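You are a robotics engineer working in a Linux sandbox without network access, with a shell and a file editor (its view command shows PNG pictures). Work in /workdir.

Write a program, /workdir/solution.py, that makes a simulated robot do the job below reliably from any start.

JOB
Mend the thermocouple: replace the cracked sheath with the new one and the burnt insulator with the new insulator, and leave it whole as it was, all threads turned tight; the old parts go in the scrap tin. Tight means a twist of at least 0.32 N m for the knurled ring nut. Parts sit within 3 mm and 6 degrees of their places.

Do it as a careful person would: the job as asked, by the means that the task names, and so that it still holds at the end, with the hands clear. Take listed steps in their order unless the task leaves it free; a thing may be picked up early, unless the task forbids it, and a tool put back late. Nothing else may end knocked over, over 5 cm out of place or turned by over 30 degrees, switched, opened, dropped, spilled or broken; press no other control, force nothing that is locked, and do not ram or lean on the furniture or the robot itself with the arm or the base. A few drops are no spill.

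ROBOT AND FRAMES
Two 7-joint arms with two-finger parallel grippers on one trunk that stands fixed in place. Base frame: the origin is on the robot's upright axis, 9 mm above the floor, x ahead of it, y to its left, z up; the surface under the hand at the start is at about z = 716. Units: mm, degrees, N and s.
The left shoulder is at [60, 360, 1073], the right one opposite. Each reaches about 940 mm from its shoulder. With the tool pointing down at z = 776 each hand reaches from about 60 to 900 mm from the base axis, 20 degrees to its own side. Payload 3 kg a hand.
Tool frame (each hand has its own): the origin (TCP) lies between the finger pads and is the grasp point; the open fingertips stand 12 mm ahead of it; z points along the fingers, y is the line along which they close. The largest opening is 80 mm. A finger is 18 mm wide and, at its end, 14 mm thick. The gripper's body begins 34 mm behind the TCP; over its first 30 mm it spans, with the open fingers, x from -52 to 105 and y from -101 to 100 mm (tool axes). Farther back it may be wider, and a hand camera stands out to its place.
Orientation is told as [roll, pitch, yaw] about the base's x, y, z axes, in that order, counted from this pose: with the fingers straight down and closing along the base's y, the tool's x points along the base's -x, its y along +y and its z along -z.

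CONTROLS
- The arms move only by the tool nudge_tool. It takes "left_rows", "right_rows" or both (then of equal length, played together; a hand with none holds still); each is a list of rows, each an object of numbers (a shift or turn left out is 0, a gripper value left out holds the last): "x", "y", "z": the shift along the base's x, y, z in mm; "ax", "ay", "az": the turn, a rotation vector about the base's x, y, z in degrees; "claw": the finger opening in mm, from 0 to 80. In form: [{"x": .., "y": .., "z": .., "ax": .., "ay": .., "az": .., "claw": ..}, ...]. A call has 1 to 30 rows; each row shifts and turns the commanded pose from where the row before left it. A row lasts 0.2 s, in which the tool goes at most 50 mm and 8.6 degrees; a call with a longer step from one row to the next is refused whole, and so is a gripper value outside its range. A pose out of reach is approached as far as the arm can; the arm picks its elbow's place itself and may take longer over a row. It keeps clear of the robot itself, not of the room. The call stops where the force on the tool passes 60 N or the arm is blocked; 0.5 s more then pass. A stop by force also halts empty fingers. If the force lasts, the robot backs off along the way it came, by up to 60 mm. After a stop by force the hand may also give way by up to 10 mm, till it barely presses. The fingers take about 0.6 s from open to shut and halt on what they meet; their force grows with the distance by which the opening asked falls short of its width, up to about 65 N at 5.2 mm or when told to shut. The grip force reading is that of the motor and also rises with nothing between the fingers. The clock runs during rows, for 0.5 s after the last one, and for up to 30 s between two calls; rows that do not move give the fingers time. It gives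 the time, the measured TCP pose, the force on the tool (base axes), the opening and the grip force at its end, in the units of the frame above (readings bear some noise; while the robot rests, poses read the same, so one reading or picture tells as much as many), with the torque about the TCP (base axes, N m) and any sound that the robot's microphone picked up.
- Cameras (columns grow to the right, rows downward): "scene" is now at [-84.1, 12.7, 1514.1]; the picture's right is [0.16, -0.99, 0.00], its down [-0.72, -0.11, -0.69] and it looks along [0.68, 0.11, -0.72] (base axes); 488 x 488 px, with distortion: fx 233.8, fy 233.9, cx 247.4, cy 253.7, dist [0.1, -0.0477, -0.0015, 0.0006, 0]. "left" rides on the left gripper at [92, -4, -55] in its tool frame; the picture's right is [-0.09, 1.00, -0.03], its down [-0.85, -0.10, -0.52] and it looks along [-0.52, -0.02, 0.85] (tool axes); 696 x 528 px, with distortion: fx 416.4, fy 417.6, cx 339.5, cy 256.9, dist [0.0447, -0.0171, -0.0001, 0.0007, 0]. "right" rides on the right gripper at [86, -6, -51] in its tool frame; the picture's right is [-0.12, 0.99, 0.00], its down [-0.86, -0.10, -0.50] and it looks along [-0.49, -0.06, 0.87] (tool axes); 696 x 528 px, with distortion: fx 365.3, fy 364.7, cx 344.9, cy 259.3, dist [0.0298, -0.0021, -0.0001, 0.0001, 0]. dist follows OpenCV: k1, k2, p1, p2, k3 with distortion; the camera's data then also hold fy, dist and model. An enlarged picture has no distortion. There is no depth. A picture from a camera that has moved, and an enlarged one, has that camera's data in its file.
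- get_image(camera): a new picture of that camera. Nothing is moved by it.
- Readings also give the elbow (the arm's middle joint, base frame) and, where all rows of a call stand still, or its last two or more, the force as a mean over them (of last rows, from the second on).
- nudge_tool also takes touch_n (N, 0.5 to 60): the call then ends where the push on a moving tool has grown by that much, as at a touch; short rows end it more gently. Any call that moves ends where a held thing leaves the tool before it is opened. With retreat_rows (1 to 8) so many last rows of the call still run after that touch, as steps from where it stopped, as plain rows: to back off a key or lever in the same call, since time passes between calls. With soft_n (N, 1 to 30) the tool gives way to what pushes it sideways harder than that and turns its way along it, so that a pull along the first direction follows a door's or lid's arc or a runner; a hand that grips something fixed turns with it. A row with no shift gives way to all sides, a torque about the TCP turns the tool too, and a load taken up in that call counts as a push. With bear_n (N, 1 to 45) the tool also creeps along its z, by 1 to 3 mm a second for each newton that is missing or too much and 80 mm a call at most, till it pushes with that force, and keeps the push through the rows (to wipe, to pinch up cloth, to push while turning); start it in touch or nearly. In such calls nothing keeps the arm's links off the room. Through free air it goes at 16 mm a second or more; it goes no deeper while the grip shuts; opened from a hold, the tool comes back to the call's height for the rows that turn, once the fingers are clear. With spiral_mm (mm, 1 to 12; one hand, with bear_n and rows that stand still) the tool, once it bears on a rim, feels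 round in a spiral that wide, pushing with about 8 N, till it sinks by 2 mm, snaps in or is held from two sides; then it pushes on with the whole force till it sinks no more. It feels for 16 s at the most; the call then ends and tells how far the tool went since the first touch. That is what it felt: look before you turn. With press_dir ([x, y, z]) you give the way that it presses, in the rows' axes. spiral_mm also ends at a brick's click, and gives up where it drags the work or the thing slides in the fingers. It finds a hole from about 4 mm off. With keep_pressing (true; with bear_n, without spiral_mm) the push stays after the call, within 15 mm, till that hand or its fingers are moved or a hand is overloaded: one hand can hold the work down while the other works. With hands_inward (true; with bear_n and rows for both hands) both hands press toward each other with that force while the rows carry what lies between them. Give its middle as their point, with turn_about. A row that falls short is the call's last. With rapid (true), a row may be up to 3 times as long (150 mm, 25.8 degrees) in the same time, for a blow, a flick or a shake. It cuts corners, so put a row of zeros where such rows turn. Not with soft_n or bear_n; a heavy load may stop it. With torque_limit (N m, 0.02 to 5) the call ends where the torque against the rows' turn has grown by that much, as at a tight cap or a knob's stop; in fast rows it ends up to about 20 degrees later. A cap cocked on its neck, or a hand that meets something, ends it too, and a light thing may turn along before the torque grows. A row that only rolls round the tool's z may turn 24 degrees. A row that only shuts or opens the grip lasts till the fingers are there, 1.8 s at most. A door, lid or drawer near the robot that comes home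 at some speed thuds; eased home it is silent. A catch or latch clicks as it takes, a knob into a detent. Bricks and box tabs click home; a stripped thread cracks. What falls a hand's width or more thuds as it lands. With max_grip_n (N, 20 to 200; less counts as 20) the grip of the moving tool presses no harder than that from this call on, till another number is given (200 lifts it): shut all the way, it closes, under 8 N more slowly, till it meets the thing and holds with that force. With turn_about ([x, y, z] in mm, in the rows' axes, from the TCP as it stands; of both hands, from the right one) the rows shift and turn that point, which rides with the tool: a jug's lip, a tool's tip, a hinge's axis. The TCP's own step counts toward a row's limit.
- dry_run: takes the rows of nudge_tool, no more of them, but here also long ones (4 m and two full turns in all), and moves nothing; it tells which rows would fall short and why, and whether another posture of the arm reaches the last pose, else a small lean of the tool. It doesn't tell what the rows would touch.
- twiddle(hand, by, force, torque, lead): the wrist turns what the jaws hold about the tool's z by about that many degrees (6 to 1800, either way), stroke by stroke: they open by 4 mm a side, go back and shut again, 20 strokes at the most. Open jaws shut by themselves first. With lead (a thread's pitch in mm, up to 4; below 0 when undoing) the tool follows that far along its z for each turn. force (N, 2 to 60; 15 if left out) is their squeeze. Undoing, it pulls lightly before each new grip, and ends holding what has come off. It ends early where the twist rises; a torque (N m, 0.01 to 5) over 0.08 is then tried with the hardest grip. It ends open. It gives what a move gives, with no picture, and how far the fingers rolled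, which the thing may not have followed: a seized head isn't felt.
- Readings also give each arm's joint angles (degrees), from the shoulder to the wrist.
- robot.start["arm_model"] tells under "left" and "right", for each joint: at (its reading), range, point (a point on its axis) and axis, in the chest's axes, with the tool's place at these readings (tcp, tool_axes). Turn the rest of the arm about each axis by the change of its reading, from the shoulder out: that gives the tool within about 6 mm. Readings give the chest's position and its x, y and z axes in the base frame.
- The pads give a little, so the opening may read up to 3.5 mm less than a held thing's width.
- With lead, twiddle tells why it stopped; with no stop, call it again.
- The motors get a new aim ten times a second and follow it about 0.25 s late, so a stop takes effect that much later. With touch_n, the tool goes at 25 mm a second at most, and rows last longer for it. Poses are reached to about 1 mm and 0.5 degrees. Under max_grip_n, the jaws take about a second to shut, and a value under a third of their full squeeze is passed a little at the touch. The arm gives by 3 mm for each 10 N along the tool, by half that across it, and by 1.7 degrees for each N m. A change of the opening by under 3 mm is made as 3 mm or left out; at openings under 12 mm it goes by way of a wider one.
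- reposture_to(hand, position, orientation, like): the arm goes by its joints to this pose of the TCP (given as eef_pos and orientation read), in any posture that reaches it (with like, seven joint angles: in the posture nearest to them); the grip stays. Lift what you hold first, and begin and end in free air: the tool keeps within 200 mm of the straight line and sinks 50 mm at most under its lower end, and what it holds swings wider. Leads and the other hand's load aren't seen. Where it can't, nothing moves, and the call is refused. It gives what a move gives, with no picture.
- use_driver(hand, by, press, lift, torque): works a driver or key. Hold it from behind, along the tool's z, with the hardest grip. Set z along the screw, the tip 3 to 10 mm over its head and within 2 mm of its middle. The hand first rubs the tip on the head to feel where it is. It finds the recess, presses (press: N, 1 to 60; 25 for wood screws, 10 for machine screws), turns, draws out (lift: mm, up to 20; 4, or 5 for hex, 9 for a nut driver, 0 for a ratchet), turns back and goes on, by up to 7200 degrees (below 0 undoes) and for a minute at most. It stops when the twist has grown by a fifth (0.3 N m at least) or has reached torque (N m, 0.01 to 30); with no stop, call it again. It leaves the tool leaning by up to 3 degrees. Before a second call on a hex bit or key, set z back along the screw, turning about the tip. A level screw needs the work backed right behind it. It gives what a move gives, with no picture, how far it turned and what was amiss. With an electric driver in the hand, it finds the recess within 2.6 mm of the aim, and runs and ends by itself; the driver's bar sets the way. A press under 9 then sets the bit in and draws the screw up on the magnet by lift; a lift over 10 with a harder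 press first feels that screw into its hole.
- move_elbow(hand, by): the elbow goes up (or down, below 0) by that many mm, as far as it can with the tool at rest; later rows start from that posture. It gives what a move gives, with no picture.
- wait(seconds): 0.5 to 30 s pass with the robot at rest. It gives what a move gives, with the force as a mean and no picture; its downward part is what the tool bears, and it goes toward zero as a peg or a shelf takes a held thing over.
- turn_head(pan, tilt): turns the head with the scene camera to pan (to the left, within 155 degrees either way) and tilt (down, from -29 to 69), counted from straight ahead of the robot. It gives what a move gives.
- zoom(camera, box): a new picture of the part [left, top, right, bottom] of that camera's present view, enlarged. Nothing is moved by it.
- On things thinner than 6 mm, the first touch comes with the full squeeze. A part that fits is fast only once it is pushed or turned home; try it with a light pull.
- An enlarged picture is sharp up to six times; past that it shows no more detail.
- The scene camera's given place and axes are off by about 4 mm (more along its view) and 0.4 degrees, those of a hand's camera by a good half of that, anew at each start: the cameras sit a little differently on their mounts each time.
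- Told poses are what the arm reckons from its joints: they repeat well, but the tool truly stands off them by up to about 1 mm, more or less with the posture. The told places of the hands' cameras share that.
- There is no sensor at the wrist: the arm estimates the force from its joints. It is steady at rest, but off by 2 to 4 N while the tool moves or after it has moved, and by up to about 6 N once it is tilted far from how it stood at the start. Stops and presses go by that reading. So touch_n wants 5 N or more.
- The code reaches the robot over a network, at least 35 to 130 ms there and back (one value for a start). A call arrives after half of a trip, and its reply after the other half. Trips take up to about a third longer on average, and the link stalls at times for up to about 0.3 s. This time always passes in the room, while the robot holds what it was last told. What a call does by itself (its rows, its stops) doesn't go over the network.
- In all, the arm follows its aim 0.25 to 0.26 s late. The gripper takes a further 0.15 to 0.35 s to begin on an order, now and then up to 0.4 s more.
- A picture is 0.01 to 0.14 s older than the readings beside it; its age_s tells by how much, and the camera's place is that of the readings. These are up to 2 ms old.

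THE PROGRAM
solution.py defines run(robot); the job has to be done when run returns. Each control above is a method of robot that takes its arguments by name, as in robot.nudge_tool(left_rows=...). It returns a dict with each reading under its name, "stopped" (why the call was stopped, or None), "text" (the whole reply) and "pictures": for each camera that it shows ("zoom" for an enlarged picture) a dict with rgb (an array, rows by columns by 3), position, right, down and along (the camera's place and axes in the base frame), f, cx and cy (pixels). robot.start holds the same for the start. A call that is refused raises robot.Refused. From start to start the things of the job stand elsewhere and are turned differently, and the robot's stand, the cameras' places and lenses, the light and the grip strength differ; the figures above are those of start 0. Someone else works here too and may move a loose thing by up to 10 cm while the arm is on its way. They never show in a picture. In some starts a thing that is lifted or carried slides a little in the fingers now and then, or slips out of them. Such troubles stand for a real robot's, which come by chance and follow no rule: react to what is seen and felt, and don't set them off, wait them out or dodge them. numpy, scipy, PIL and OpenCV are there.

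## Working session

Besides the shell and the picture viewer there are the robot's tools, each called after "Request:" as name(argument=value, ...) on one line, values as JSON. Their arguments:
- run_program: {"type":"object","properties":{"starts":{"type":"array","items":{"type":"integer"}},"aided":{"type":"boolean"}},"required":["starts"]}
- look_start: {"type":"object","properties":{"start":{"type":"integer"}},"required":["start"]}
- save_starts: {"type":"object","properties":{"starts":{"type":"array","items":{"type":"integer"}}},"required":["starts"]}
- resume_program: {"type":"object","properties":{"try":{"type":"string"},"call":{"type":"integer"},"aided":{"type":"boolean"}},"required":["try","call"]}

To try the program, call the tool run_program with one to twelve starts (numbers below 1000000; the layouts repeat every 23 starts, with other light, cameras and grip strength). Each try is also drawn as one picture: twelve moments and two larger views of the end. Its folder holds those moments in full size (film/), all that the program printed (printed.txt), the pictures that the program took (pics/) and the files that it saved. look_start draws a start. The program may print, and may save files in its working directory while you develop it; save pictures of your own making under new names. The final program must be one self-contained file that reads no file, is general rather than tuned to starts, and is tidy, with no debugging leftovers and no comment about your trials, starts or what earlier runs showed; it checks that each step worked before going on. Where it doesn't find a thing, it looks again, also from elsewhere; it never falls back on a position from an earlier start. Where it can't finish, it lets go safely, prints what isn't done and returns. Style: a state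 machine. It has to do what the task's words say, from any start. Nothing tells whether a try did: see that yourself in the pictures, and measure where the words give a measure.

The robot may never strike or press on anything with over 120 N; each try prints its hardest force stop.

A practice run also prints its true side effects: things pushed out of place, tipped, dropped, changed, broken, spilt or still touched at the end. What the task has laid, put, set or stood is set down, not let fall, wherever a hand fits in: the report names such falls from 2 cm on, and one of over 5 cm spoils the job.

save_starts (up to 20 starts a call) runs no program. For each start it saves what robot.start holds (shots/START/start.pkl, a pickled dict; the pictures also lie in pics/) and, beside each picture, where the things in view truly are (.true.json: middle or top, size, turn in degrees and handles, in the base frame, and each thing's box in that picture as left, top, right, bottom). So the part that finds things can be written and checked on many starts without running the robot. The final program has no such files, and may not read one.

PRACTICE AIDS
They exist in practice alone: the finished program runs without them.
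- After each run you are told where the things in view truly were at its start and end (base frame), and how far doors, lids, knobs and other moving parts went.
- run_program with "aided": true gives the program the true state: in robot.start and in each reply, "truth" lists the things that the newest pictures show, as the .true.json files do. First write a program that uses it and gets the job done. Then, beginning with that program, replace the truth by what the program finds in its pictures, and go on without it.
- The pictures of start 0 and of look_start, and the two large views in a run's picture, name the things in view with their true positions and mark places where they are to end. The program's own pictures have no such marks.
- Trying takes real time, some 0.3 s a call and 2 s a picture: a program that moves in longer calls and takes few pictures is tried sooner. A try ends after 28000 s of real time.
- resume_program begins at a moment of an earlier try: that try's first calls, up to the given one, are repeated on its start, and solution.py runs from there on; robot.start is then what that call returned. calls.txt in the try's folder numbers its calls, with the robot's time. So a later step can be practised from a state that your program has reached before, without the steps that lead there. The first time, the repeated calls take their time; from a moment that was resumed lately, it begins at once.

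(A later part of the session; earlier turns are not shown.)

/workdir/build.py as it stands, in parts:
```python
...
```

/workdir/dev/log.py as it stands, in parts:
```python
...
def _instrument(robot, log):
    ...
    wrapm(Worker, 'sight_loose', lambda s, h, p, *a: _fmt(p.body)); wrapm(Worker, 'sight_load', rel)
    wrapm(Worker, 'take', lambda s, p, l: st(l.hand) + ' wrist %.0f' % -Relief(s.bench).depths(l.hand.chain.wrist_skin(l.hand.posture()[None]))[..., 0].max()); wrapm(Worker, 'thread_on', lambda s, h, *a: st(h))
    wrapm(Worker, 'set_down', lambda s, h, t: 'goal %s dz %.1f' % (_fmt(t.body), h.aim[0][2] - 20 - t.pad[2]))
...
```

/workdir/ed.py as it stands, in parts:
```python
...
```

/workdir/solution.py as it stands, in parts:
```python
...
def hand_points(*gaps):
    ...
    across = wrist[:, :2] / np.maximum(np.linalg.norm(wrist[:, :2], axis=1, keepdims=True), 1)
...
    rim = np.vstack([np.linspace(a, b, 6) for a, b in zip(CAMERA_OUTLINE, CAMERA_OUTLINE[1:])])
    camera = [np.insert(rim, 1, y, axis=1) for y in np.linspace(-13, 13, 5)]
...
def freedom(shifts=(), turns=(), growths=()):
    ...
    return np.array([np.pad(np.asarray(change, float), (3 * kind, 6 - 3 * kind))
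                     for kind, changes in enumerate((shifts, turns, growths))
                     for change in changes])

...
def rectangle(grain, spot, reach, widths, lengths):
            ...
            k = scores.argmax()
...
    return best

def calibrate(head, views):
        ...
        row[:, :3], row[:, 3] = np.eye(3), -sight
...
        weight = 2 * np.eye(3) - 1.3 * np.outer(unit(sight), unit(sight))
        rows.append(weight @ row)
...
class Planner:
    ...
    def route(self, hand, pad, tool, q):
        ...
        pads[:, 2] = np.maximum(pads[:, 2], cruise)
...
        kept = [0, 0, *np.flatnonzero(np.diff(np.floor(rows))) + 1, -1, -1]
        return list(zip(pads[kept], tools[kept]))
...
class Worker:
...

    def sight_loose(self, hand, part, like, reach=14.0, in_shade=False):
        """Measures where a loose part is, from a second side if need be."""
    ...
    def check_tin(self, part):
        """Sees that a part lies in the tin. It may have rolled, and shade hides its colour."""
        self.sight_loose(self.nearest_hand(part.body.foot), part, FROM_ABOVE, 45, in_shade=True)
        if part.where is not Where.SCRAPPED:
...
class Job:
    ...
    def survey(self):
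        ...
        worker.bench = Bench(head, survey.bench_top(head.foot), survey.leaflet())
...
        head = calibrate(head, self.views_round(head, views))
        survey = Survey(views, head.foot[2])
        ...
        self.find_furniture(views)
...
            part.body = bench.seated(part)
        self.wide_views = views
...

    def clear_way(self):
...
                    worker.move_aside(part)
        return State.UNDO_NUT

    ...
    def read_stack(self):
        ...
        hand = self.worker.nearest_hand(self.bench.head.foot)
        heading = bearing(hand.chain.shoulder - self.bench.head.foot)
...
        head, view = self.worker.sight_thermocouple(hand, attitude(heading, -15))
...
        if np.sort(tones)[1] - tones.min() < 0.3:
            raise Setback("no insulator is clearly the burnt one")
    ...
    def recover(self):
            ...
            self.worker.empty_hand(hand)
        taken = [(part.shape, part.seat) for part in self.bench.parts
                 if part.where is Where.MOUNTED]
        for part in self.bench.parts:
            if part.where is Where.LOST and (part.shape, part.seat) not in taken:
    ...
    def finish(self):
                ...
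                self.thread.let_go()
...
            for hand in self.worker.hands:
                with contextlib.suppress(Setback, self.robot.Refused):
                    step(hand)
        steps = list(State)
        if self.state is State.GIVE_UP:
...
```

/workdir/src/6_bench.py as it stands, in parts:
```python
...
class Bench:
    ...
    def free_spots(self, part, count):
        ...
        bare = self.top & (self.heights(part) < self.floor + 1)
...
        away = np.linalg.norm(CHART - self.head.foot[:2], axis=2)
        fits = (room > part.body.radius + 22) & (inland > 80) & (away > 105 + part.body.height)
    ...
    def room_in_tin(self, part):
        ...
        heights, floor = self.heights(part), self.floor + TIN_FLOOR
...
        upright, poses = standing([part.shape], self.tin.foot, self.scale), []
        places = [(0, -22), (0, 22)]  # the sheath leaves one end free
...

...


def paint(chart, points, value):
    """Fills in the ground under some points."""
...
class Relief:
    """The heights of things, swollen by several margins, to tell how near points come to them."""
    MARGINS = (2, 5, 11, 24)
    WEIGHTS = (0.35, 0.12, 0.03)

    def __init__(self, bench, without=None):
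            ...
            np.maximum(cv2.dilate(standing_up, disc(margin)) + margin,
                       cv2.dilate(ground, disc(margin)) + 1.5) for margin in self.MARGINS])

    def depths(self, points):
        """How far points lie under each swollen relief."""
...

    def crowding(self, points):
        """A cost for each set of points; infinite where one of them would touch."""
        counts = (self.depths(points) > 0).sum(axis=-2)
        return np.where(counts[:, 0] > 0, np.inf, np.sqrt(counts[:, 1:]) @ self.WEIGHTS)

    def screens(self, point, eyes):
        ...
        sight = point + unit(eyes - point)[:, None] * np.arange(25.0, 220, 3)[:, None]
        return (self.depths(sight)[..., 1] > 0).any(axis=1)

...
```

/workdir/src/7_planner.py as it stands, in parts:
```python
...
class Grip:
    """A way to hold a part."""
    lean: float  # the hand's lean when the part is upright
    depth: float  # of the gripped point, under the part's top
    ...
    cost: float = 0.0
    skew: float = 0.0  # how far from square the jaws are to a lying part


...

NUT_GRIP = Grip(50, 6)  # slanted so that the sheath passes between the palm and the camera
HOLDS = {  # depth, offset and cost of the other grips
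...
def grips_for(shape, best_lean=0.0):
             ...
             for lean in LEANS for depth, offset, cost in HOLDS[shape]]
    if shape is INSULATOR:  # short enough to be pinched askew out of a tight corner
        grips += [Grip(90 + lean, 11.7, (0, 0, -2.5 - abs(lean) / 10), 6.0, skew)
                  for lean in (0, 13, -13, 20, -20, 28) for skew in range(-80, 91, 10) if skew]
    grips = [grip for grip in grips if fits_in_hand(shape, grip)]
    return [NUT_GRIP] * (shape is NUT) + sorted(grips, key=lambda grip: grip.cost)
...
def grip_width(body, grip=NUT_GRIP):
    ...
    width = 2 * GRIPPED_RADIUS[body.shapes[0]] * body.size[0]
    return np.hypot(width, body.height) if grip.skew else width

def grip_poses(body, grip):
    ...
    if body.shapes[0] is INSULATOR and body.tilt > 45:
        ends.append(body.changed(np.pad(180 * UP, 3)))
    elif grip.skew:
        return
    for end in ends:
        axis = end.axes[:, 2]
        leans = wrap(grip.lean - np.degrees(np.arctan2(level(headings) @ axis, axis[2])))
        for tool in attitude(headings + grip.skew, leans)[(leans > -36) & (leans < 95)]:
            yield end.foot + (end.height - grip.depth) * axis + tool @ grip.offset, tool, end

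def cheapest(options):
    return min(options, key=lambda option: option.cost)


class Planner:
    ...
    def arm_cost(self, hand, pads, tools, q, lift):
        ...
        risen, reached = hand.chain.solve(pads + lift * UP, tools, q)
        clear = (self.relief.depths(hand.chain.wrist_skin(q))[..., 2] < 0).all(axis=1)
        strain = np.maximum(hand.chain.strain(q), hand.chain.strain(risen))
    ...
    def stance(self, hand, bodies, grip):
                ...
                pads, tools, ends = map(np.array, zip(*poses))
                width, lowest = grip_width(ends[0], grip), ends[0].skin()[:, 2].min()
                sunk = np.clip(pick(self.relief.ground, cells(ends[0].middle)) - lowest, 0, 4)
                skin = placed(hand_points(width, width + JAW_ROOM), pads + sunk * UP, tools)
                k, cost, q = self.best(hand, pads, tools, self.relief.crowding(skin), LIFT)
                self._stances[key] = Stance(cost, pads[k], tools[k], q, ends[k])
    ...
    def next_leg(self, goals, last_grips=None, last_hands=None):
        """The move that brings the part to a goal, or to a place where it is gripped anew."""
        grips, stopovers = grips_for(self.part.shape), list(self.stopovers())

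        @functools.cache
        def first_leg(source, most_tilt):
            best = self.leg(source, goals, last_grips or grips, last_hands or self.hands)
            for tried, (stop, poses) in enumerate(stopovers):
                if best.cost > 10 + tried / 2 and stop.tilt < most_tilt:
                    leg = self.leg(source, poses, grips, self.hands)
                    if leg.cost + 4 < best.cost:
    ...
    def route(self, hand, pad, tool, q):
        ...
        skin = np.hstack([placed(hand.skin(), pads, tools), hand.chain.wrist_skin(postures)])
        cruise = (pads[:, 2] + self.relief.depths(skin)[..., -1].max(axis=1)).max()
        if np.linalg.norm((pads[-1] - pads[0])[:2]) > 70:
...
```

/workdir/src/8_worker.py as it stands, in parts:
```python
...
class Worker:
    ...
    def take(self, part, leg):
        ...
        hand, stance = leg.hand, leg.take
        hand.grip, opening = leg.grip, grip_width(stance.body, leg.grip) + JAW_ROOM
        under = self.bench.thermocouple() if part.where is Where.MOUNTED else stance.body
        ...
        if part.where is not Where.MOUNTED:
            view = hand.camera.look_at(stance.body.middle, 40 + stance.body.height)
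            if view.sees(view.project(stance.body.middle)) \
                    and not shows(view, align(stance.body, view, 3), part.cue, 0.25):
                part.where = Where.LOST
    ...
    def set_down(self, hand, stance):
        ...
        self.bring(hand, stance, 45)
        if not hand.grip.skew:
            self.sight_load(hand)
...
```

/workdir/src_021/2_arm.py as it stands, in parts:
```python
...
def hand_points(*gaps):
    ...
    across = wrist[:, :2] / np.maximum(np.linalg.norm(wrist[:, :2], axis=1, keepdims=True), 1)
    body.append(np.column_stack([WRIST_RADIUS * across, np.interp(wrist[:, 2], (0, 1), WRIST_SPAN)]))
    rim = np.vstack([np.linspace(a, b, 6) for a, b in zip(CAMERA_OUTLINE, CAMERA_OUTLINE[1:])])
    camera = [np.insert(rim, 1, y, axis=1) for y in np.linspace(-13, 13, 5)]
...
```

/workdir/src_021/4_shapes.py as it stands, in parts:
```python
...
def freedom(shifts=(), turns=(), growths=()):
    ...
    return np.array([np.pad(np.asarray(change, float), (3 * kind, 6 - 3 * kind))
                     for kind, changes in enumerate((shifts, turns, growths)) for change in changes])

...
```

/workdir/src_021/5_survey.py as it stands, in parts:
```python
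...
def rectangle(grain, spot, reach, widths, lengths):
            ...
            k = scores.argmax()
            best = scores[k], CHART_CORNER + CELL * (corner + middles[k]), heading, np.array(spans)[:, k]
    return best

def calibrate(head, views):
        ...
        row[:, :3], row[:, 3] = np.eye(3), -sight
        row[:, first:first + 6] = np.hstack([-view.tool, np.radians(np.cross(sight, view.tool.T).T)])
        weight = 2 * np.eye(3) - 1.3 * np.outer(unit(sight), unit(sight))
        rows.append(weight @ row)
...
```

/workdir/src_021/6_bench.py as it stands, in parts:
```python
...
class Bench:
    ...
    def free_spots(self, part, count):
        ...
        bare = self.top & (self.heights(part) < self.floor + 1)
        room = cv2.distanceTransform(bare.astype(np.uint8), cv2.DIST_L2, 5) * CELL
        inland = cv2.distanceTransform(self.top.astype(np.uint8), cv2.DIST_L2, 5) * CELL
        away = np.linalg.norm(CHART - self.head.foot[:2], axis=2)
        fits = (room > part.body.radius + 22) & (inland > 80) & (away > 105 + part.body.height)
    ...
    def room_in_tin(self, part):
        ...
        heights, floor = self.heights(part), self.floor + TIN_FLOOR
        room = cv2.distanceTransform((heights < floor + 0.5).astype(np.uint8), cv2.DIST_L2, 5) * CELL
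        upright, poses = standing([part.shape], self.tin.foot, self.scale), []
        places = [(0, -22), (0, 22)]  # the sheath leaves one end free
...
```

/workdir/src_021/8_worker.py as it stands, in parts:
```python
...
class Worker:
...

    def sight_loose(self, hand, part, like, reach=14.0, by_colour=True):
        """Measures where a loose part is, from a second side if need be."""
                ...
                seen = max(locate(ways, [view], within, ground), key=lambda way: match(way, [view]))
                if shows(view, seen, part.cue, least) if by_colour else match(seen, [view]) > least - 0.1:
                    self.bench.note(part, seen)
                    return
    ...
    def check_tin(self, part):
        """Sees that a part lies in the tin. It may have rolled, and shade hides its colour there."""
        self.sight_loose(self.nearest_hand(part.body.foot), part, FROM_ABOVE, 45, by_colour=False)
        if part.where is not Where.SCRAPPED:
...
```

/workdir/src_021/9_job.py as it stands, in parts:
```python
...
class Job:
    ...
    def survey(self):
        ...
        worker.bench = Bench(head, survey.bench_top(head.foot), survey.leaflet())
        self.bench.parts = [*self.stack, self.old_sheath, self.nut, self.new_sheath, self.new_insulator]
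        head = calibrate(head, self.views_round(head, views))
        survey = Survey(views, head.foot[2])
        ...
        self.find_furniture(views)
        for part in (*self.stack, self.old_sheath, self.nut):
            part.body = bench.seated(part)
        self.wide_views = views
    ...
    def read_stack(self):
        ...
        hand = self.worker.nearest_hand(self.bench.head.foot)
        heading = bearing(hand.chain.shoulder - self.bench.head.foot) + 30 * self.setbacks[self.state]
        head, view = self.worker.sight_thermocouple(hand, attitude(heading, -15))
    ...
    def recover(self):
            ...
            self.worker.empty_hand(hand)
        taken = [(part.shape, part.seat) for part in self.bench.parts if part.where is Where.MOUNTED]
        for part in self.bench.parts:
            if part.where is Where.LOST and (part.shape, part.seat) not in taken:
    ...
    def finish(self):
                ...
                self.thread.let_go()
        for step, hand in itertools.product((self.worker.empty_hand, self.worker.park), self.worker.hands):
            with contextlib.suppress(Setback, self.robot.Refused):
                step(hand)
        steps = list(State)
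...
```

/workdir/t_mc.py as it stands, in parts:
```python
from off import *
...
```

```bash
cd /workdir && grep -c "range(-26, 27, 13)" src/6_bench.py && python - <<'E'
from ed import sub
sub(2,'''    body.append(np.column_stack([WRIST_RADIUS * across, np.interp(wrist[:, 2], (0, 1), WRIST_SPAN)]))
''','''    along = np.interp(wrist[:, 2], (0, 1), WRIST_SPAN)
    body.append(np.column_stack([WRIST_RADIUS * across, along]))
''')
sub(4,'''                     for kind, changes in enumerate((shifts, turns, growths)) for change in changes])''',
'''                     for kind, changes in enumerate((shifts, turns, growths))
                     for change in changes])''')
sub(5,'''            best = scores[k], CHART_CORNER + CELL * (corner + middles[k]), heading, np.array(spans)[:, k]
''','''            middle = CHART_CORNER + CELL * (corner + middles[k])
            best = scores[k], middle, heading, np.array(spans)[:, k]
''','''        row[:, first:first + 6] = np.hstack([-view.tool, np.radians(np.cross(sight, view.tool.T).T)])
''','''        row[:, first:first + 3] = -view.tool
        row[:, first + 3:first + 6] = np.radians(np.cross(sight, view.tool.T).T)
''')
sub(6,'''        room = cv2.distanceTransform((heights < floor + 0.5).astype(np.uint8), cv2.DIST_L2, 5) * CELL
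''','''        room = room_within(heights < floor + 0.5)
''','''        room = cv2.distanceTransform(bare.astype(np.uint8), cv2.DIST_L2, 5) * CELL
        inland = cv2.distanceTransform(self.top.astype(np.uint8), cv2.DIST_L2, 5) * CELL
''','''        room, inland = room_within(bare), room_within(self.top)
''','''def paint(chart''','''def room_within(region):
    """Charts how far it is to the edge of a region."""
    return cv2.distanceTransform(region.astype(np.uint8), cv2.DIST_L2, 5) * CELL


def paint(chart''')
sub(7,('''        rows = np.cumsum(np.maximum(''','''        kept = ['''),'''        shifts = np.linalg.norm(np.diff(pads, axis=0), axis=1)
        turns = np.linalg.norm(turn_between(tools[:-1], tools[1:]), axis=1)
        rows = np.cumsum(np.maximum(shifts / 32, turns / 6.5))
''')
sub(8,'''                if shows(view, seen, part.cue, least) if by_colour else match(seen, [view]) > least - 0.1:
''','''                if shows(view, seen, part.cue, least) \\
                        or in_shade and match(seen, [view]) > least - 0.1:
''','reach=14.0, by_colour=True','reach=14.0, in_shade=False','45, by_colour=False','45, in_shade=True',
'It may have rolled, and shade hides its colour there.','It may have rolled, and shade hides its colour.')
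sub(9,'''        self.bench.parts = [*self.stack, self.old_sheath, self.nut, self.new_sheath, self.new_insulator]
''','''        mounted = [*self.stack, self.old_sheath, self.nut]
        self.bench.parts = [*mounted, self.new_sheath, self.new_insulator]
''','''        for part in (*self.stack, self.old_sheath, self.nut):
''','''        for part in mounted:
''',('''    def clear_way(self):''','''        return State.UNDO_NUT'''),'''    def clear_way(self):
        """Moves a new part aside if it would cramp the hand that turns the nut."""
        worker, nut = self.worker, self.bench.seated(self.nut)
        for part in (self.new_sheath, self.new_insulator):
            is_near = np.linalg.norm((part.body.middle - nut.foot)[:2]) < 170
            if is_near and self.setbacks[self.state] < 2:
                cramped, free = worker.planner().stroke(nut), worker.planner(part).stroke(nut)
                if cramped.cost > free.cost + 3:
                    worker.move_aside(part)
''',('''        heading = bearing(hand.chain.shoulder - self.bench.head.foot) + 30''','''        if np.sort(tones)[1]'''),
'''        heading = bearing(hand.chain.shoulder - self.bench.head.foot)
        heading += 30 * self.setbacks[self.state]
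        head, view = self.worker.sight_thermocouple(hand, attitude(heading, -15))
        facing = level(bearing(view.place() - head.foot) + np.arange(-40, 41, 10))
        flank = INSULATOR.radius * facing + np.arange(6, 17, 2)[:, None, None] * UP
        flanks = (view.project(head.world(flank + part.seat * UP)) for part in self.stack)
        tones = np.array([np.median(pick(view.tone, pixels)) for pixels in flanks])
''','''        taken = [(part.shape, part.seat) for part in self.bench.parts if part.where is Where.MOUNTED]
''','''        taken = [(part.shape, part.seat) for part in self.bench.parts
                 if part.where is Where.MOUNTED]
''','''        for step, hand in itertools.product((self.worker.empty_hand, self.worker.park), self.worker.hands):
            with contextlib.suppress(Setback, self.robot.Refused):
                step(hand)
''','''        for step in (self.worker.empty_hand, self.worker.park):
            for hand in self.worker.hands:
                with contextlib.suppress(Setback, self.robot.Refused):
                    step(hand)
''')
s=open('src/3_camera.py').read()
if not s.startswith('\n\n'): open('src/3_camera.py','w').write('\n'+s)
E
python build.py && awk 'length>100{print FILENAME":"FNR": "length}' solution.py; python -c "import ast;ast.parse(open('solution.py').read())"; grep -n -B3 "^# ------" solution.py | grep -v "^--" | cut -c1-60 | paste - - - - ; wc solution.py
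```

```text
1
28-    """A step did not work out; the job takes stock and t	29-	30-	31:# -------------------------------------------------------
75-    return grid[(np.isclose(grid, low) | np.isclose(grid,	76-	77-	78:# -------------------------------------------------------
305-            self.reply = self.robot.move_elbow(hand=self	306-	307-	308:# ------------------------------------------------------
458-	459-	460-	461:# ------------------------------------------------------
666-WHOLE = (HEAD, raised(NUT, NUT_HOME), raised(SHEATH, SEA	667-	668-	669:# ------------------------------------------------------
761-    return fit(search(body, [view], reach * across, 0.6)	762-	763-	764:# ------------------------------------------------------
1083-    return grown.shifted(head.middle + found[:3] - grow	1084-	1085-	1086:# -----------------------------------------------------
1263-    return pads[:, None].astype(np.float32) + points @ 	1264-	1265-	1266:# -----------------------------------------------------
1511-        return cheapest(arcs)	1512-	1513-	1514:# -----------------------------------------------------
1899-        return False	1900-	1901-	1902:# -----------------------------------------------------
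  2186  11772 102909 solution.py
```

Request:
run_program(starts=[92,93,95,97,98,100,101,102,104,106])

```text
start 92: the program ran to its end; ended at 1130 s after 643 calls; force stops 0; side effects: none; picture: runs/022_start92/film.png
truly, at the start (base frame, mm): insulator middle [591.0, 337.0, 741.0], turned 83.0 degrees; sheath middle [854.0, 221.0, 760.0], turned 12.0 degrees; knurled ring nut middle [787.0, 62.0, 772.0], turned -83.0 degrees; cracked sheath middle [787.0, 62.0, 816.0], turned -83.0 degrees; scrap tin top [711.0, -139.0, 720.0], turned -92.0 degrees; peg board middle [628.0, 281.0, 731.0], turned -100.0 degrees; scrap tin middle [711.0, -139.0, 733.0], turned -92.0 degrees
truly, at the end (base frame, mm): sheath middle [787.0, 62.0, 816.0], turned -2.0 degrees; knurled ring nut middle [787.0, 62.0, 772.0], turned -152.0 degrees; cracked sheath middle [711.0, -115.0, 734.0], turned 84.0 degrees; burnt insulator middle [708.0, -171.0, 732.0], turned 8.0 degrees; scrap tin top [711.0, -139.0, 720.0], turned -92.0 degrees
The thermocouple is mended, and the old parts are in the scrap tin.

start 93: the program ran to its end; ended at 1088 s after 632 calls; force stops 0; side effects: none; picture: runs/022_start93/film.png
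truly, at the start (base frame, mm): insulator middle [678.0, 255.0, 742.0], turned 123.0 degrees; sheath middle [749.0, 251.0, 789.0], turned 129.0 degrees; knurled ring nut middle [785.0, -13.0, 788.0], turned -93.0 degrees; cracked sheath middle [785.0, -13.0, 831.0], turned -93.0 degrees; scrap tin top [799.0, -242.0, 735.0], turned -79.0 degrees; scrap tin middle [799.0, -242.0, 746.0], turned -79.0 degrees
truly, at the end (base frame, mm): sheath middle [785.0, -13.0, 831.0], turned 43.0 degrees; knurled ring nut middle [785.0, -13.0, 788.0], turned -62.0 degrees; cracked sheath middle [801.0, -261.0, 748.0], turned 21.0 degrees; burnt insulator middle [791.0, -200.0, 746.0], turned -19.0 degrees; scrap tin top [799.0, -242.0, 735.0], turned -79.0 degrees
The thermocouple is mended, and the old parts are in the scrap tin.

start 95: the program ran to its end; ended at 973 s after 494 calls; force stops 0; side effects: none; picture: runs/022_start95/film.png
truly, at the start (base frame, mm): insulator middle [659.0, 318.0, 740.0], turned 60.0 degrees; sheath middle [795.0, 351.0, 772.0], turned 34.0 degrees; knurled ring nut middle [802.0, 218.0, 784.0], turned -80.0 degrees; cracked sheath middle [802.0, 218.0, 827.0], turned -80.0 degrees; scrap tin top [752.0, 18.0, 733.0], turned -48.0 degrees; scrap tin middle [752.0, 18.0, 745.0], turned -48.0 degrees; peg board middle [736.0, 526.0, 743.0], turned -130.0 degrees
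truly, at the end (base frame, mm): sheath middle [802.0, 218.0, 827.0], turned 45.0 degrees; knurled ring nut middle [678.0, 231.0, 738.0], turned -88.0 degrees; cracked sheath middle [765.0, -5.0, 746.0], turned 46.0 degrees; burnt insulator middle [747.0, 59.0, 744.0], turned -21.0 degrees; scrap tin top [752.0, 18.0, 733.0], turned -48.0 degrees
Setback while threading on the new insulator and those above it: the new insulator has moved
Setback while putting the ring nut back: no hand has a way to move the ring nut
Setback while putting the ring nut back: no hand has a way to move the ring nut
Setback while putting the ring nut back: no hand has a way to move the ring nut
Setback while putting the ring nut back: no hand has a way to move the ring nut
Setback while putting the ring nut back: no hand has a way to move the ring nut
Setback while putting the ring nut back: no hand has a way to move the ring nut
Setback while putting the ring nut back: no hand has a way to move the ring nut
Setback while putting the ring nut back: no hand has a way to move the ring nut
Not done: putting the ring nut back; turning the ring nut tight; checking the work.

start 97: the program ran to its end; ended at 1059 s after 507 calls; force stops 0; side effects: none; picture: runs/022_start97/film.png
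truly, at the start (base frame, mm): insulator middle [817.0, 322.0, 744.0], turned -42.0 degrees; sheath middle [675.0, 477.0, 746.0], turned 21.0 degrees; knurled ring nut middle [739.0, 354.0, 792.0], turned -86.0 degrees; cracked sheath middle [739.0, 354.0, 838.0], turned -86.0 degrees; scrap tin top [703.0, 70.0, 736.0], turned -68.0 degrees; scrap tin middle [703.0, 70.0, 747.0], turned -68.0 degrees
truly, at the end (base frame, mm): sheath middle [738.0, 354.0, 838.0], turned 81.0 degrees; knurled ring nut middle [739.0, 354.0, 792.0], turned 58.0 degrees; cracked sheath middle [708.0, 50.0, 750.0], turned 16.0 degrees; burnt insulator middle [671.0, 109.0, 748.0], turned -101.0 degrees; scrap tin top [703.0, 70.0, 736.0], turned -68.0 degrees
Setback while threading on the new insulator and those above it: the new insulator has moved
The thermocouple is mended, and the old parts are in the scrap tin.

start 98: the program ran to its end; ended at 1263 s after 689 calls; force stops 0; side effects: none; picture: runs/022_start98/film.png
truly, at the start (base frame, mm): insulator middle [751.0, 271.0, 737.0], turned -117.0 degrees; sheath middle [698.0, 99.0, 770.0], turned 166.0 degrees; knurled ring nut middle [772.0, 146.0, 782.0], turned -77.0 degrees; cracked sheath middle [772.0, 146.0, 826.0], turned -77.0 degrees; scrap tin top [769.0, -198.0, 730.0], turned -79.0 degrees; peg board middle [716.0, 426.0, 741.0], turned -111.0 degrees; scrap tin middle [769.0, -198.0, 741.0], turned -79.0 degrees
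truly, at the end (base frame, mm): sheath middle [772.0, 146.0, 826.0], turned 132.0 degrees; knurled ring nut middle [772.0, 146.0, 782.0], turned -178.0 degrees; cracked sheath middle [768.0, -182.0, 743.0], turned 105.0 degrees; burnt insulator middle [777.0, -243.0, 741.0], turned -167.0 degrees; scrap tin top [769.0, -198.0, 730.0], turned -79.0 degrees
Setback while threading on the new insulator and those above it: the sound insulator has moved
The thermocouple is mended, and the old parts are in the scrap tin.

start 100: the program ran to its end; ended at 1213 s after 651 calls; force stops 0; side effects: none; picture: runs/022_start100/film.png
truly, at the start (base frame, mm): insulator middle [791.0, 223.0, 759.0], turned -70.0 degrees; sheath middle [683.0, 7.0, 780.0], turned 173.0 degrees; knurled ring nut middle [760.0, -35.0, 793.0], turned -92.0 degrees; cracked sheath middle [760.0, -35.0, 840.0], turned -92.0 degrees; scrap tin top [682.0, -189.0, 737.0], turned -117.0 degrees; scrap tin middle [682.0, -189.0, 749.0], turned -117.0 degrees; peg board middle [760.0, 187.0, 749.0], turned -128.0 degrees
truly, at the end (base frame, mm): sheath middle [760.0, -35.0, 840.0], turned 158.0 degrees; knurled ring nut middle [760.0, -35.0, 793.0], turned -89.0 degrees; cracked sheath middle [688.0, -167.0, 751.0], turned 157.0 degrees; burnt insulator middle [673.0, -242.0, 749.0], turned 153.0 degrees; scrap tin top [682.0, -189.0, 737.0], turned -117.0 degrees
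The thermocouple is mended, and the old parts are in the scrap tin.

start 101: the program ran to its end; ended at 1198 s after 642 calls; force stops 0; side effects: none; picture: runs/022_start101/film.png
truly, at the start (base frame, mm): insulator middle [832.0, 186.0, 733.0], turned -54.0 degrees; sheath middle [647.0, 190.0, 765.0], turned 87.0 degrees; knurled ring nut middle [766.0, 7.0, 777.0], turned -90.0 degrees; cracked sheath middle [766.0, 7.0, 820.0], turned -90.0 degrees; scrap tin top [671.0, -180.0, 726.0], turned -35.0 degrees; peg board middle [702.0, 300.0, 737.0], turned -124.0 degrees; scrap tin middle [671.0, -180.0, 739.0], turned -35.0 degrees
truly, at the end (base frame, mm): sheath middle [766.0, 7.0, 820.0], turned 117.0 degrees; knurled ring nut middle [766.0, 7.0, 777.0], turned 48.0 degrees; cracked sheath middle [689.0, -190.0, 739.0], turned 61.0 degrees; burnt insulator middle [643.0, -142.0, 737.0], turned 48.0 degrees; scrap tin top [671.0, -180.0, 726.0], turned -35.0 degrees
The thermocouple is mended, and the old parts are in the scrap tin.

start 102: the program ran to its end; ended at 1343 s after 700 calls; force stops 0; side effects: none; picture: runs/022_start102/film.png
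truly, at the start (base frame, mm): insulator middle [697.0, -27.0, 730.0], turned -147.0 degrees; sheath middle [771.0, 290.0, 778.0], turned 172.0 degrees; knurled ring nut middle [772.0, -74.0, 777.0], turned -95.0 degrees; cracked sheath middle [772.0, -74.0, 821.0], turned -95.0 degrees; scrap tin top [789.0, -369.0, 723.0], turned -96.0 degrees; peg board middle [789.0, 252.0, 734.0], turned -93.0 degrees; scrap tin middle [789.0, -369.0, 735.0], turned -96.0 degrees
truly, at the end (base frame, mm): sheath middle [772.0, -74.0, 821.0], turned -112.0 degrees; knurled ring nut middle [772.0, -74.0, 777.0], turned 47.0 degrees; cracked sheath middle [790.0, -394.0, 737.0], turned -1.0 degrees; burnt insulator middle [805.0, -328.0, 734.0], turned -5.0 degrees; scrap tin top [789.0, -369.0, 723.0], turned -96.0 degrees
Setback while threading on the new insulator and those above it: the sound insulator has moved
The thermocouple is mended, and the old parts are in the scrap tin.

start 104: the program ran to its end; ended at 1082 s after 558 calls; force stops 0; side effects: none; picture: runs/022_start104/film.png
truly, at the start (base frame, mm): insulator middle [824.0, 246.0, 755.0], turned -16.0 degrees; sheath middle [857.0, 77.0, 775.0], turned -177.0 degrees; knurled ring nut middle [763.0, -87.0, 788.0], turned -90.0 degrees; cracked sheath middle [763.0, -87.0, 833.0], turned -90.0 degrees; scrap tin top [798.0, -362.0, 733.0], turned -81.0 degrees; peg board middle [728.0, 270.0, 745.0], turned -50.0 degrees
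truly, at the end (base frame, mm): sheath middle [763.0, -86.0, 833.0], turned 168.0 degrees; knurled ring nut middle [763.0, -87.0, 788.0], turned 69.0 degrees; cracked sheath middle [794.0, -345.0, 747.0], turned -142.0 degrees; burnt insulator middle [808.0, -409.0, 745.0], turned 15.0 degrees; scrap tin top [798.0, -362.0, 733.0], turned -81.0 degrees
The thermocouple is mended, and the old parts are in the scrap tin.

start 106: the program ran to its end; ended at 1260 s after 689 calls; force stops 0; side effects: none; picture: runs/022_start106/film.png
truly, at the start (base frame, mm): insulator middle [625.0, 131.0, 727.0], turned 9.0 degrees; sheath middle [632.0, 272.0, 775.0], turned -162.0 degrees; knurled ring nut middle [755.0, -23.0, 774.0], turned -92.0 degrees; cracked sheath middle [755.0, -23.0, 820.0], turned -92.0 degrees; scrap tin top [693.0, -242.0, 720.0], turned -52.0 degrees; scrap tin middle [693.0, -242.0, 733.0], turned -52.0 degrees; peg board middle [709.0, 271.0, 731.0], turned -155.0 degrees
truly, at the end (base frame, mm): sheath middle [756.0, -23.0, 820.0], turned 61.0 degrees; knurled ring nut middle [755.0, -23.0, 774.0], turned -105.0 degrees; cracked sheath middle [711.0, -257.0, 734.0], turned 37.0 degrees; burnt insulator middle [650.0, -210.0, 732.0], turned 55.0 degrees; scrap tin top [693.0, -242.0, 720.0], turned -52.0 degrees
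Setback while threading on the new insulator and those above it: the sound insulator has moved
The thermocouple is mended, and the old parts are in the scrap tin.
```

```bash
cd /workdir; cat > t_95.py <<'E'
from off import *
for call,pl,goals in plans('018_start3'):
    if 'nut' not in pl.part.name: continue
    b=pl.bench; body=pl.part.body; print(call,b.scale,body.foot,b.floor)
    for s in (0.99,0.98,0.975,0.97,0.965,0.96,0.94):
        nb=replace(body,size=s*np.ones(3),foot=at_height(body.foot,b.floor))
        print(s,[pl.stance(h,(nb,),NUT_GRIP).cost for h in pl.hands])
    break
E
./py t_95.py; grep -n "claw" runs/022_start95/calls.txt | tail -12 | cut -c1-220; head -3 runs/022_start95/calls.txt | cut -c1-200
```

```text
345 0.9813029768406255 [589.72 561.37 730.5 ] 729.7932457035758
0.99 [np.float64(0.41479121936811136), inf]
0.98 [np.float64(0.4147258805116114), inf]
0.975 [np.float64(0.414693235894062), inf]
0.97 [np.float64(0.41466060781514624), inf]
0.965 [inf, inf]
0.96 [inf, inf]
0.94 [inf, inf]
1 2.0 s nudge_tool
2 3.4 s nudge_tool
3 3.5 s get_image
```

```bash
cd /workdir && python - <<'E'
from ed import sub
sub(6,'''    MARGINS = (2, 5, 11, 24)
    WEIGHTS = (0.35, 0.12, 0.03)
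''','''    MARGINS = (0, 2, 5, 11, 24)
    WEIGHTS = (0.35, 0.12, 0.03)  # of the three wide margins
    LAST_RESORT = 25.0  # the cost of passing within the narrow one
''','''                       cv2.dilate(ground, disc(margin)) + 1.5) for margin in self.MARGINS])''',
'''                       cv2.dilate(ground, disc(margin)) + min(margin, 1.5))
            for margin in self.MARGINS])''',
('''    def depths(self, points):''','''    def crowding'''),'''    def depths(self, points, margin=None):
        """How far points lie under the relief swollen by one margin, or by each."""
        depths = pick(self.layers, cells(points)) - points[..., 2:]
        return depths if margin is None else depths[..., self.MARGINS.index(margin)]

''','''        return np.where(counts[:, 0] > 0, np.inf, np.sqrt(counts[:, 1:]) @ self.WEIGHTS)''',
'''        costs = self.LAST_RESORT * (counts[:, 1] > 0) + np.sqrt(counts[:, 2:]) @ self.WEIGHTS
        return np.where(counts[:, 0] > 0, np.inf, costs)''','self.depths(sight)[..., 1]','self.depths(sight, 5)')
sub(7,'self.relief.depths(hand.chain.wrist_skin(q))[..., 2]','self.relief.depths(hand.chain.wrist_skin(q), 11)',
'self.relief.depths(skin)[..., -1]','self.relief.depths(skin, 24)','NUT_GRIP = Grip(50, 6)','NUT_GRIP = Grip(50, 5.5)')
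sub('dev/log.py','[..., 0].max()','[..., 1].max()')
E
./py t_95.py; ./par t_mc.py; python build.py rec keep log
```

```text
345 0.9813029768406255 [589.72 561.37 730.5 ] 729.7932457035758
0.99 [np.float64(0.4149565110371818), inf]
0.98 [np.float64(0.41489100506132126), inf]
0.975 [np.float64(0.4148582768943918), inf]
0.97 [np.float64(0.4148255652729971), inf]
0.965 [np.float64(0.41479287019577954), inf]
0.96 [np.float64(0.41476019166137945), inf]
0.94 [np.float64(27.414629642924545), inf]
start3   [802. 218.] ins   4 |   6  10  13  11  10   6   9   5 |  17  19  48  20  18  18  17   7 | 30s
start3   [802. 218.] she   2 |   2   -   3   3   3   2   2   2 |  Xh  20  Xr  Xr  Xr  13  10   9 | 13s
start6   [772. 146.] ins   3 |   4   5   6   7   6   5   3   5 |  16   -  20  19  16  14  14   7 | 35s
start6   [772. 146.] she   3 |   3   -   4   3   3   3   3   3 |  17  Xr  Xr   -   -   -  18   - | 14s
start8   [761. -34.] ins   5 |   -   4   7  36  Xr   6   5   7 |   -  19  22  Xr  Xr  21  19  18 | 43s
start8   [761. -34.] she   2 |   -   4   4   4   3   -   -   2 |   -  21   -  Xh   -  20   -  16 | 14s
start10  [772. -74.] ins   4 |   4   5   8  14  Xr   7   4   6 |   6  14  22  Xr  Xr   -  18  10 | 25s
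start10  [772. -74.] she   4 |   3   3   3   3   4   -   2   3 |   9  10  Xr  Xr  Xr  Xr  10   - | 16s
start19  [770. -86.] ins  20 |   3   4   4   7   9   7   3   3 |  13  14  18  21  Xr  42  17   6 | 58s
start5   [739. 354.] ins   6 |   4   4   5   9   8   6   5   8 |  13  15  14  14  16  14  16  17 | 19s
start5   [739. 354.] she  10 |   2   -   2   2   2   2   2   2 |  17   -  39  Xh   -  17  10   - | 16s
start7   [ 775. -202.] ins   3 |   3   3   4   7   4   4   3   4 |   6  16  18  20  18   -  17  17 | 58s
start7   [ 775. -202.] she   2 |   -   2   3   3   3   -   -   2 |  12   -  Xh   -   -   -  10   - | 6s
start9   [766.   7.] ins   5 |   5   8  Xr  Xr  42   9   5   4 |  18  20  Xr  Xr  81  20   7   7 | 42s
start9   [766.   7.] she   3 |   4   4   4   5   4   3   3   3 |   -   -   -   -   -   -  10   9 | 13s
start12  [763. -87.] ins   4 |   3   4   4   7   9   6   3   3 |  13  15  17  18  Xr  22  15   5 | 17s
start12  [763. -87.] she   2 |   3   3   3   4   4   3   2   2 |  10   -  Xh  Xh   -  Xr  15   9 | 13s
```

```bash
cd /workdir && python - <<'E'
from ed import sub
sub(7,'''    """A way to hold a part."""
''','''    """A way to hold a part. A shoving grip gets it out of a corner: the jaws move it as they shut."""
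''','''    skew: float = 0.0  # how far from square the jaws are to a lying part
''','''    skew: float = 0.0  # how far the jaws turn a lying part
    sweep: float = 0.0  # how far they shift it

    @property
    def shoves(self):
        return bool(self.skew or self.sweep)

    def opening(self, body):
        """How wide the jaws are as they come down round a part."""
        return min(grip_width(body, self) + JAW_ROOM + 2 * abs(self.sweep), 80.0)
''',('''    if shape is INSULATOR:  # short enough''','''    grips = [grip for grip in grips if fits'''),
'''    for lean in (0, 13, -13, 20, -20, 28, -28):
        if shape is SHEATH:
            grips += [Grip(92 + lean, depth, (0, 0, -2), 9 + abs(skew) / 10, skew)
                      for depth in (12, 70) for skew in (-45, -30, -15, 15, 30, 45)]
        elif shape is INSULATOR:
            grips += [Grip(lean, 10, (0, 0, -1), 9.0, 0, sweep) for sweep in (-27, 27)]
            grips += [Grip(90 + lean, 11.7, (0, 0, -2.5 - abs(lean) / 10), 6 + abs(sweep) / 6,
                           skew, sweep)
                      for skew in range(-80, 91, 10) for sweep in (-21, 0, 21) if skew or sweep]
''','''    return np.hypot(width, body.height) if grip.skew else width''','''    return min(np.hypot(width, body.height), 60) if grip.skew else width''',
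'''        ends.append(body.changed(np.pad(180 * UP, 3)))
    elif grip.skew:
        return
''','''        ends.append(body.changed(np.pad(180 * UP, 3)))
    if grip.shoves and (grip.lean > 45) != (45 < body.tilt < 135):
        return
''',('''        for tool in attitude(headings + grip.skew''','''

def cheapest'''),'''        for tool in attitude(headings, leans)[(leans > -36) & (leans < 95)]:
            pad = end.foot + (end.height - grip.depth) * axis + tool @ grip.offset
            skewed = turn(grip.skew * UP) @ tool if grip.skew else tool
            pose = pad + grip.sweep * skewed[:, 1], skewed
            yield *pose, end.carried((pad, tool), pose)
''','''                width, lowest = grip_width(ends[0], grip), ends[0].skin()[:, 2].min()
                sunk = np.clip(pick(self.relief.ground, cells(ends[0].middle)) - lowest, 0, 4)
                skin = placed(hand_points(width, width + JAW_ROOM), pads + sunk * UP, tools)
''','''                body = bodies[0]
                sunk = pick(self.relief.ground, cells(body.middle)) - body.skin()[:, 2].min()
                skin = hand_points(grip_width(body), grip.opening(body))
                skin = placed(skin, pads + np.clip(sunk, 0, 4) * UP, tools)
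''','''        grips, stopovers = grips_for(self.part.shape), list(self.stopovers())
''','''        grips, stopovers = grips_for(self.part.shape), list(self.stopovers())
        plain = [grip for grip in grips if not grip.shoves]
''','''            best = self.leg(source, goals, last_grips or grips, last_hands or self.hands)
''','''            best = self.leg(source, goals, last_grips or plain, last_hands or self.hands)
            may_shove = source is self.part.body and self.part.where is not Where.MOUNTED
''','''leg = self.leg(source, poses, grips, self.hands)''','''leg = self.leg(source, poses, grips if may_shove else plain, self.hands)''')
sub(7,'A shoving grip gets it out of a corner: the jaws move it as they shut.','To get it out of a corner, the jaws may shove it as they shut.')
sub(8,'hand.grip, opening = leg.grip, grip_width(stance.body, leg.grip) + JAW_ROOM','hand.grip, opening = leg.grip, leg.grip.opening(stance.body)',
'''            view = hand.camera.look_at(stance.body.middle, 40 + stance.body.height)
            if view.sees(view.project(stance.body.middle)) \\
                    and not shows(view, align(stance.body, view, 3), part.cue, 0.25):''',
'''            view = hand.camera.look_at(part.body.middle, 40 + part.body.height)
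            if view.sees(view.project(part.body.middle)) \\
                    and not shows(view, align(part.body, view, 3), part.cue, 0.25):''','if not hand.grip.skew:','if not hand.grip.shoves:')
sub('t_mc.py','hand_points(w,w+JAW_ROOM)','hand_points(w,g.opening(b))')
E
time ./par t_mc.py
```

```text
start3   [802. 218.] ins   4 |   6  10  13  11  10   6   9   5 |  17  19  46  21  18  18  17   7 | 35s
start3   [802. 218.] she   2 |   2   -   3   3   3   2   2   2 |  Xr  20  Xr  34  25  13  10   9 | 19s
start6   [772. 146.] ins   3 |   4   5   6   7   6   5   3   5 |  16   -  20  19  16  14  14   7 | 29s
start6   [772. 146.] she   3 |   3   -   4   3   3   3   3   3 |  17  28  56   -   -   -  18   - | 22s
start8   [761. -34.] ins   5 |   -   4   7  36  Xw   6   5   7 |   -  19  22  Xr  Xr  21  20  18 | 35s
start8   [761. -34.] she   2 |   -   4   4   4   3   -   -   2 |   -  21   -  Xr   -  20   -  16 | 15s
start10  [772. -74.] ins   4 |   4   5   8  14  Xr   7   4   6 |   6  14  22  Xr  Xr   -  18  10 | 35s
start10  [772. -74.] she   4 |   3   3   3   3   4   -   2   3 |   9  10  Xr  Xr  Xr  27  10   - | 19s
start19  [770. -86.] ins  20 |   3   4   4   7   9   7   3   3 |  13  14  18  21  50  22  17   6 | 46s
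start5   [739. 354.] ins   6 |   4   4   5   9   8   6   5   8 |  13  15  14  14  16  14  16  17 | 26s
start5   [739. 354.] she  10 |   2   -   2   2   2   2   2   2 |  17   -  26  27   -  17  10   - | 23s
start7   [ 775. -202.] ins   3 |   3   3   4   7   4   4   3   4 |   6  16  18  20  18   -  17  17 | 41s
start7   [ 775. -202.] she   2 |   -   2   3   3   3   -   -   2 |  12   -  Xr   -   -   -  10   - | 7s
start9   [766.   7.] ins   5 |   5   8  22  Xr  22   9   5   4 |  18  21  73  Xr  75  20   7   7 | 45s
start9   [766.   7.] she   3 |   4   4   4   5   4   3   3   3 |   -   -   -   -   -   -  10   9 | 14s
start12  [763. -87.] ins   4 |   3   4   4   7   9   6   3   3 |  13  15  17  18  25  23  15   5 | 23s
start12  [763. -87.] she   2 |   3   3   3   4   4   3   2   2 |  10   -  Xr  Xw   -  27  15   9 | 16s
real	4m19.522s
user	7m34.100s
sys	0m0.510s
```

```bash
cd /workdir
cat > dev/shove.py <<'E'

def _shove(self):
    w = self.worker
    for part in (self.new_insulator, self.new_sheath):
        lying = part.body.tilt > 45
        if part.shape is SHEATH and not lying: continue
        wanted = [(45, 0, 13), (-45, 0, -20), (30, 0, 28), (-45, 0, 0)] if part.shape is SHEATH else [(None, 21, -13), (70, 21, -20), (-50, 0, 13), (90, -21, -13), (0, 21, 28), (60, 0, 0)] if lying else [(0, 27, -20), (0, -27, -13), (0, 27, 28), (0, -27, -28)]
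        for skew, sweep, lean in wanted:
            try:
                w.sight_loose(w.nearest_hand(part.body.foot), part, FROM_THE_FRONT, 30)
                pl = w.planner(part); base = 0 if part.body.tilt < 45 else 92 if part.shape is SHEATH else 90
                grips = [g for g in grips_for(part.shape) if g.shoves and skew in (None, g.skew) and abs(g.sweep) == abs(sweep) and (skew is None or g.sweep == sweep) and g.lean == base + lean]
                for stop, poses in pl.stopovers():
                    leg = pl.leg(part.body, poses, grips, w.hands)
                    if leg.cost < 30: break
                print('SHOVE', part.name, skew, sweep, lean, _fmt(leg))
                if np.isfinite(leg.cost):
                    w.take(part, leg); w.lift(leg.hand); leg.hand.camera.look_at(leg.hand.aim[0], 130); w.set_down(leg.hand, leg.put); print('NOTED', _fmt(part.body))
            except Setback as e:
                print('Setback', e); self.interrupted = State.CLEAR_WAY; self.recover()
        w.sight_loose(w.nearest_hand(part.body.foot), part, FROM_THE_FRONT, 30)
    return State.DONE
Job.clear_way = _shove
E
python build.py rec keep shove log
```

```text
(no output)
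```

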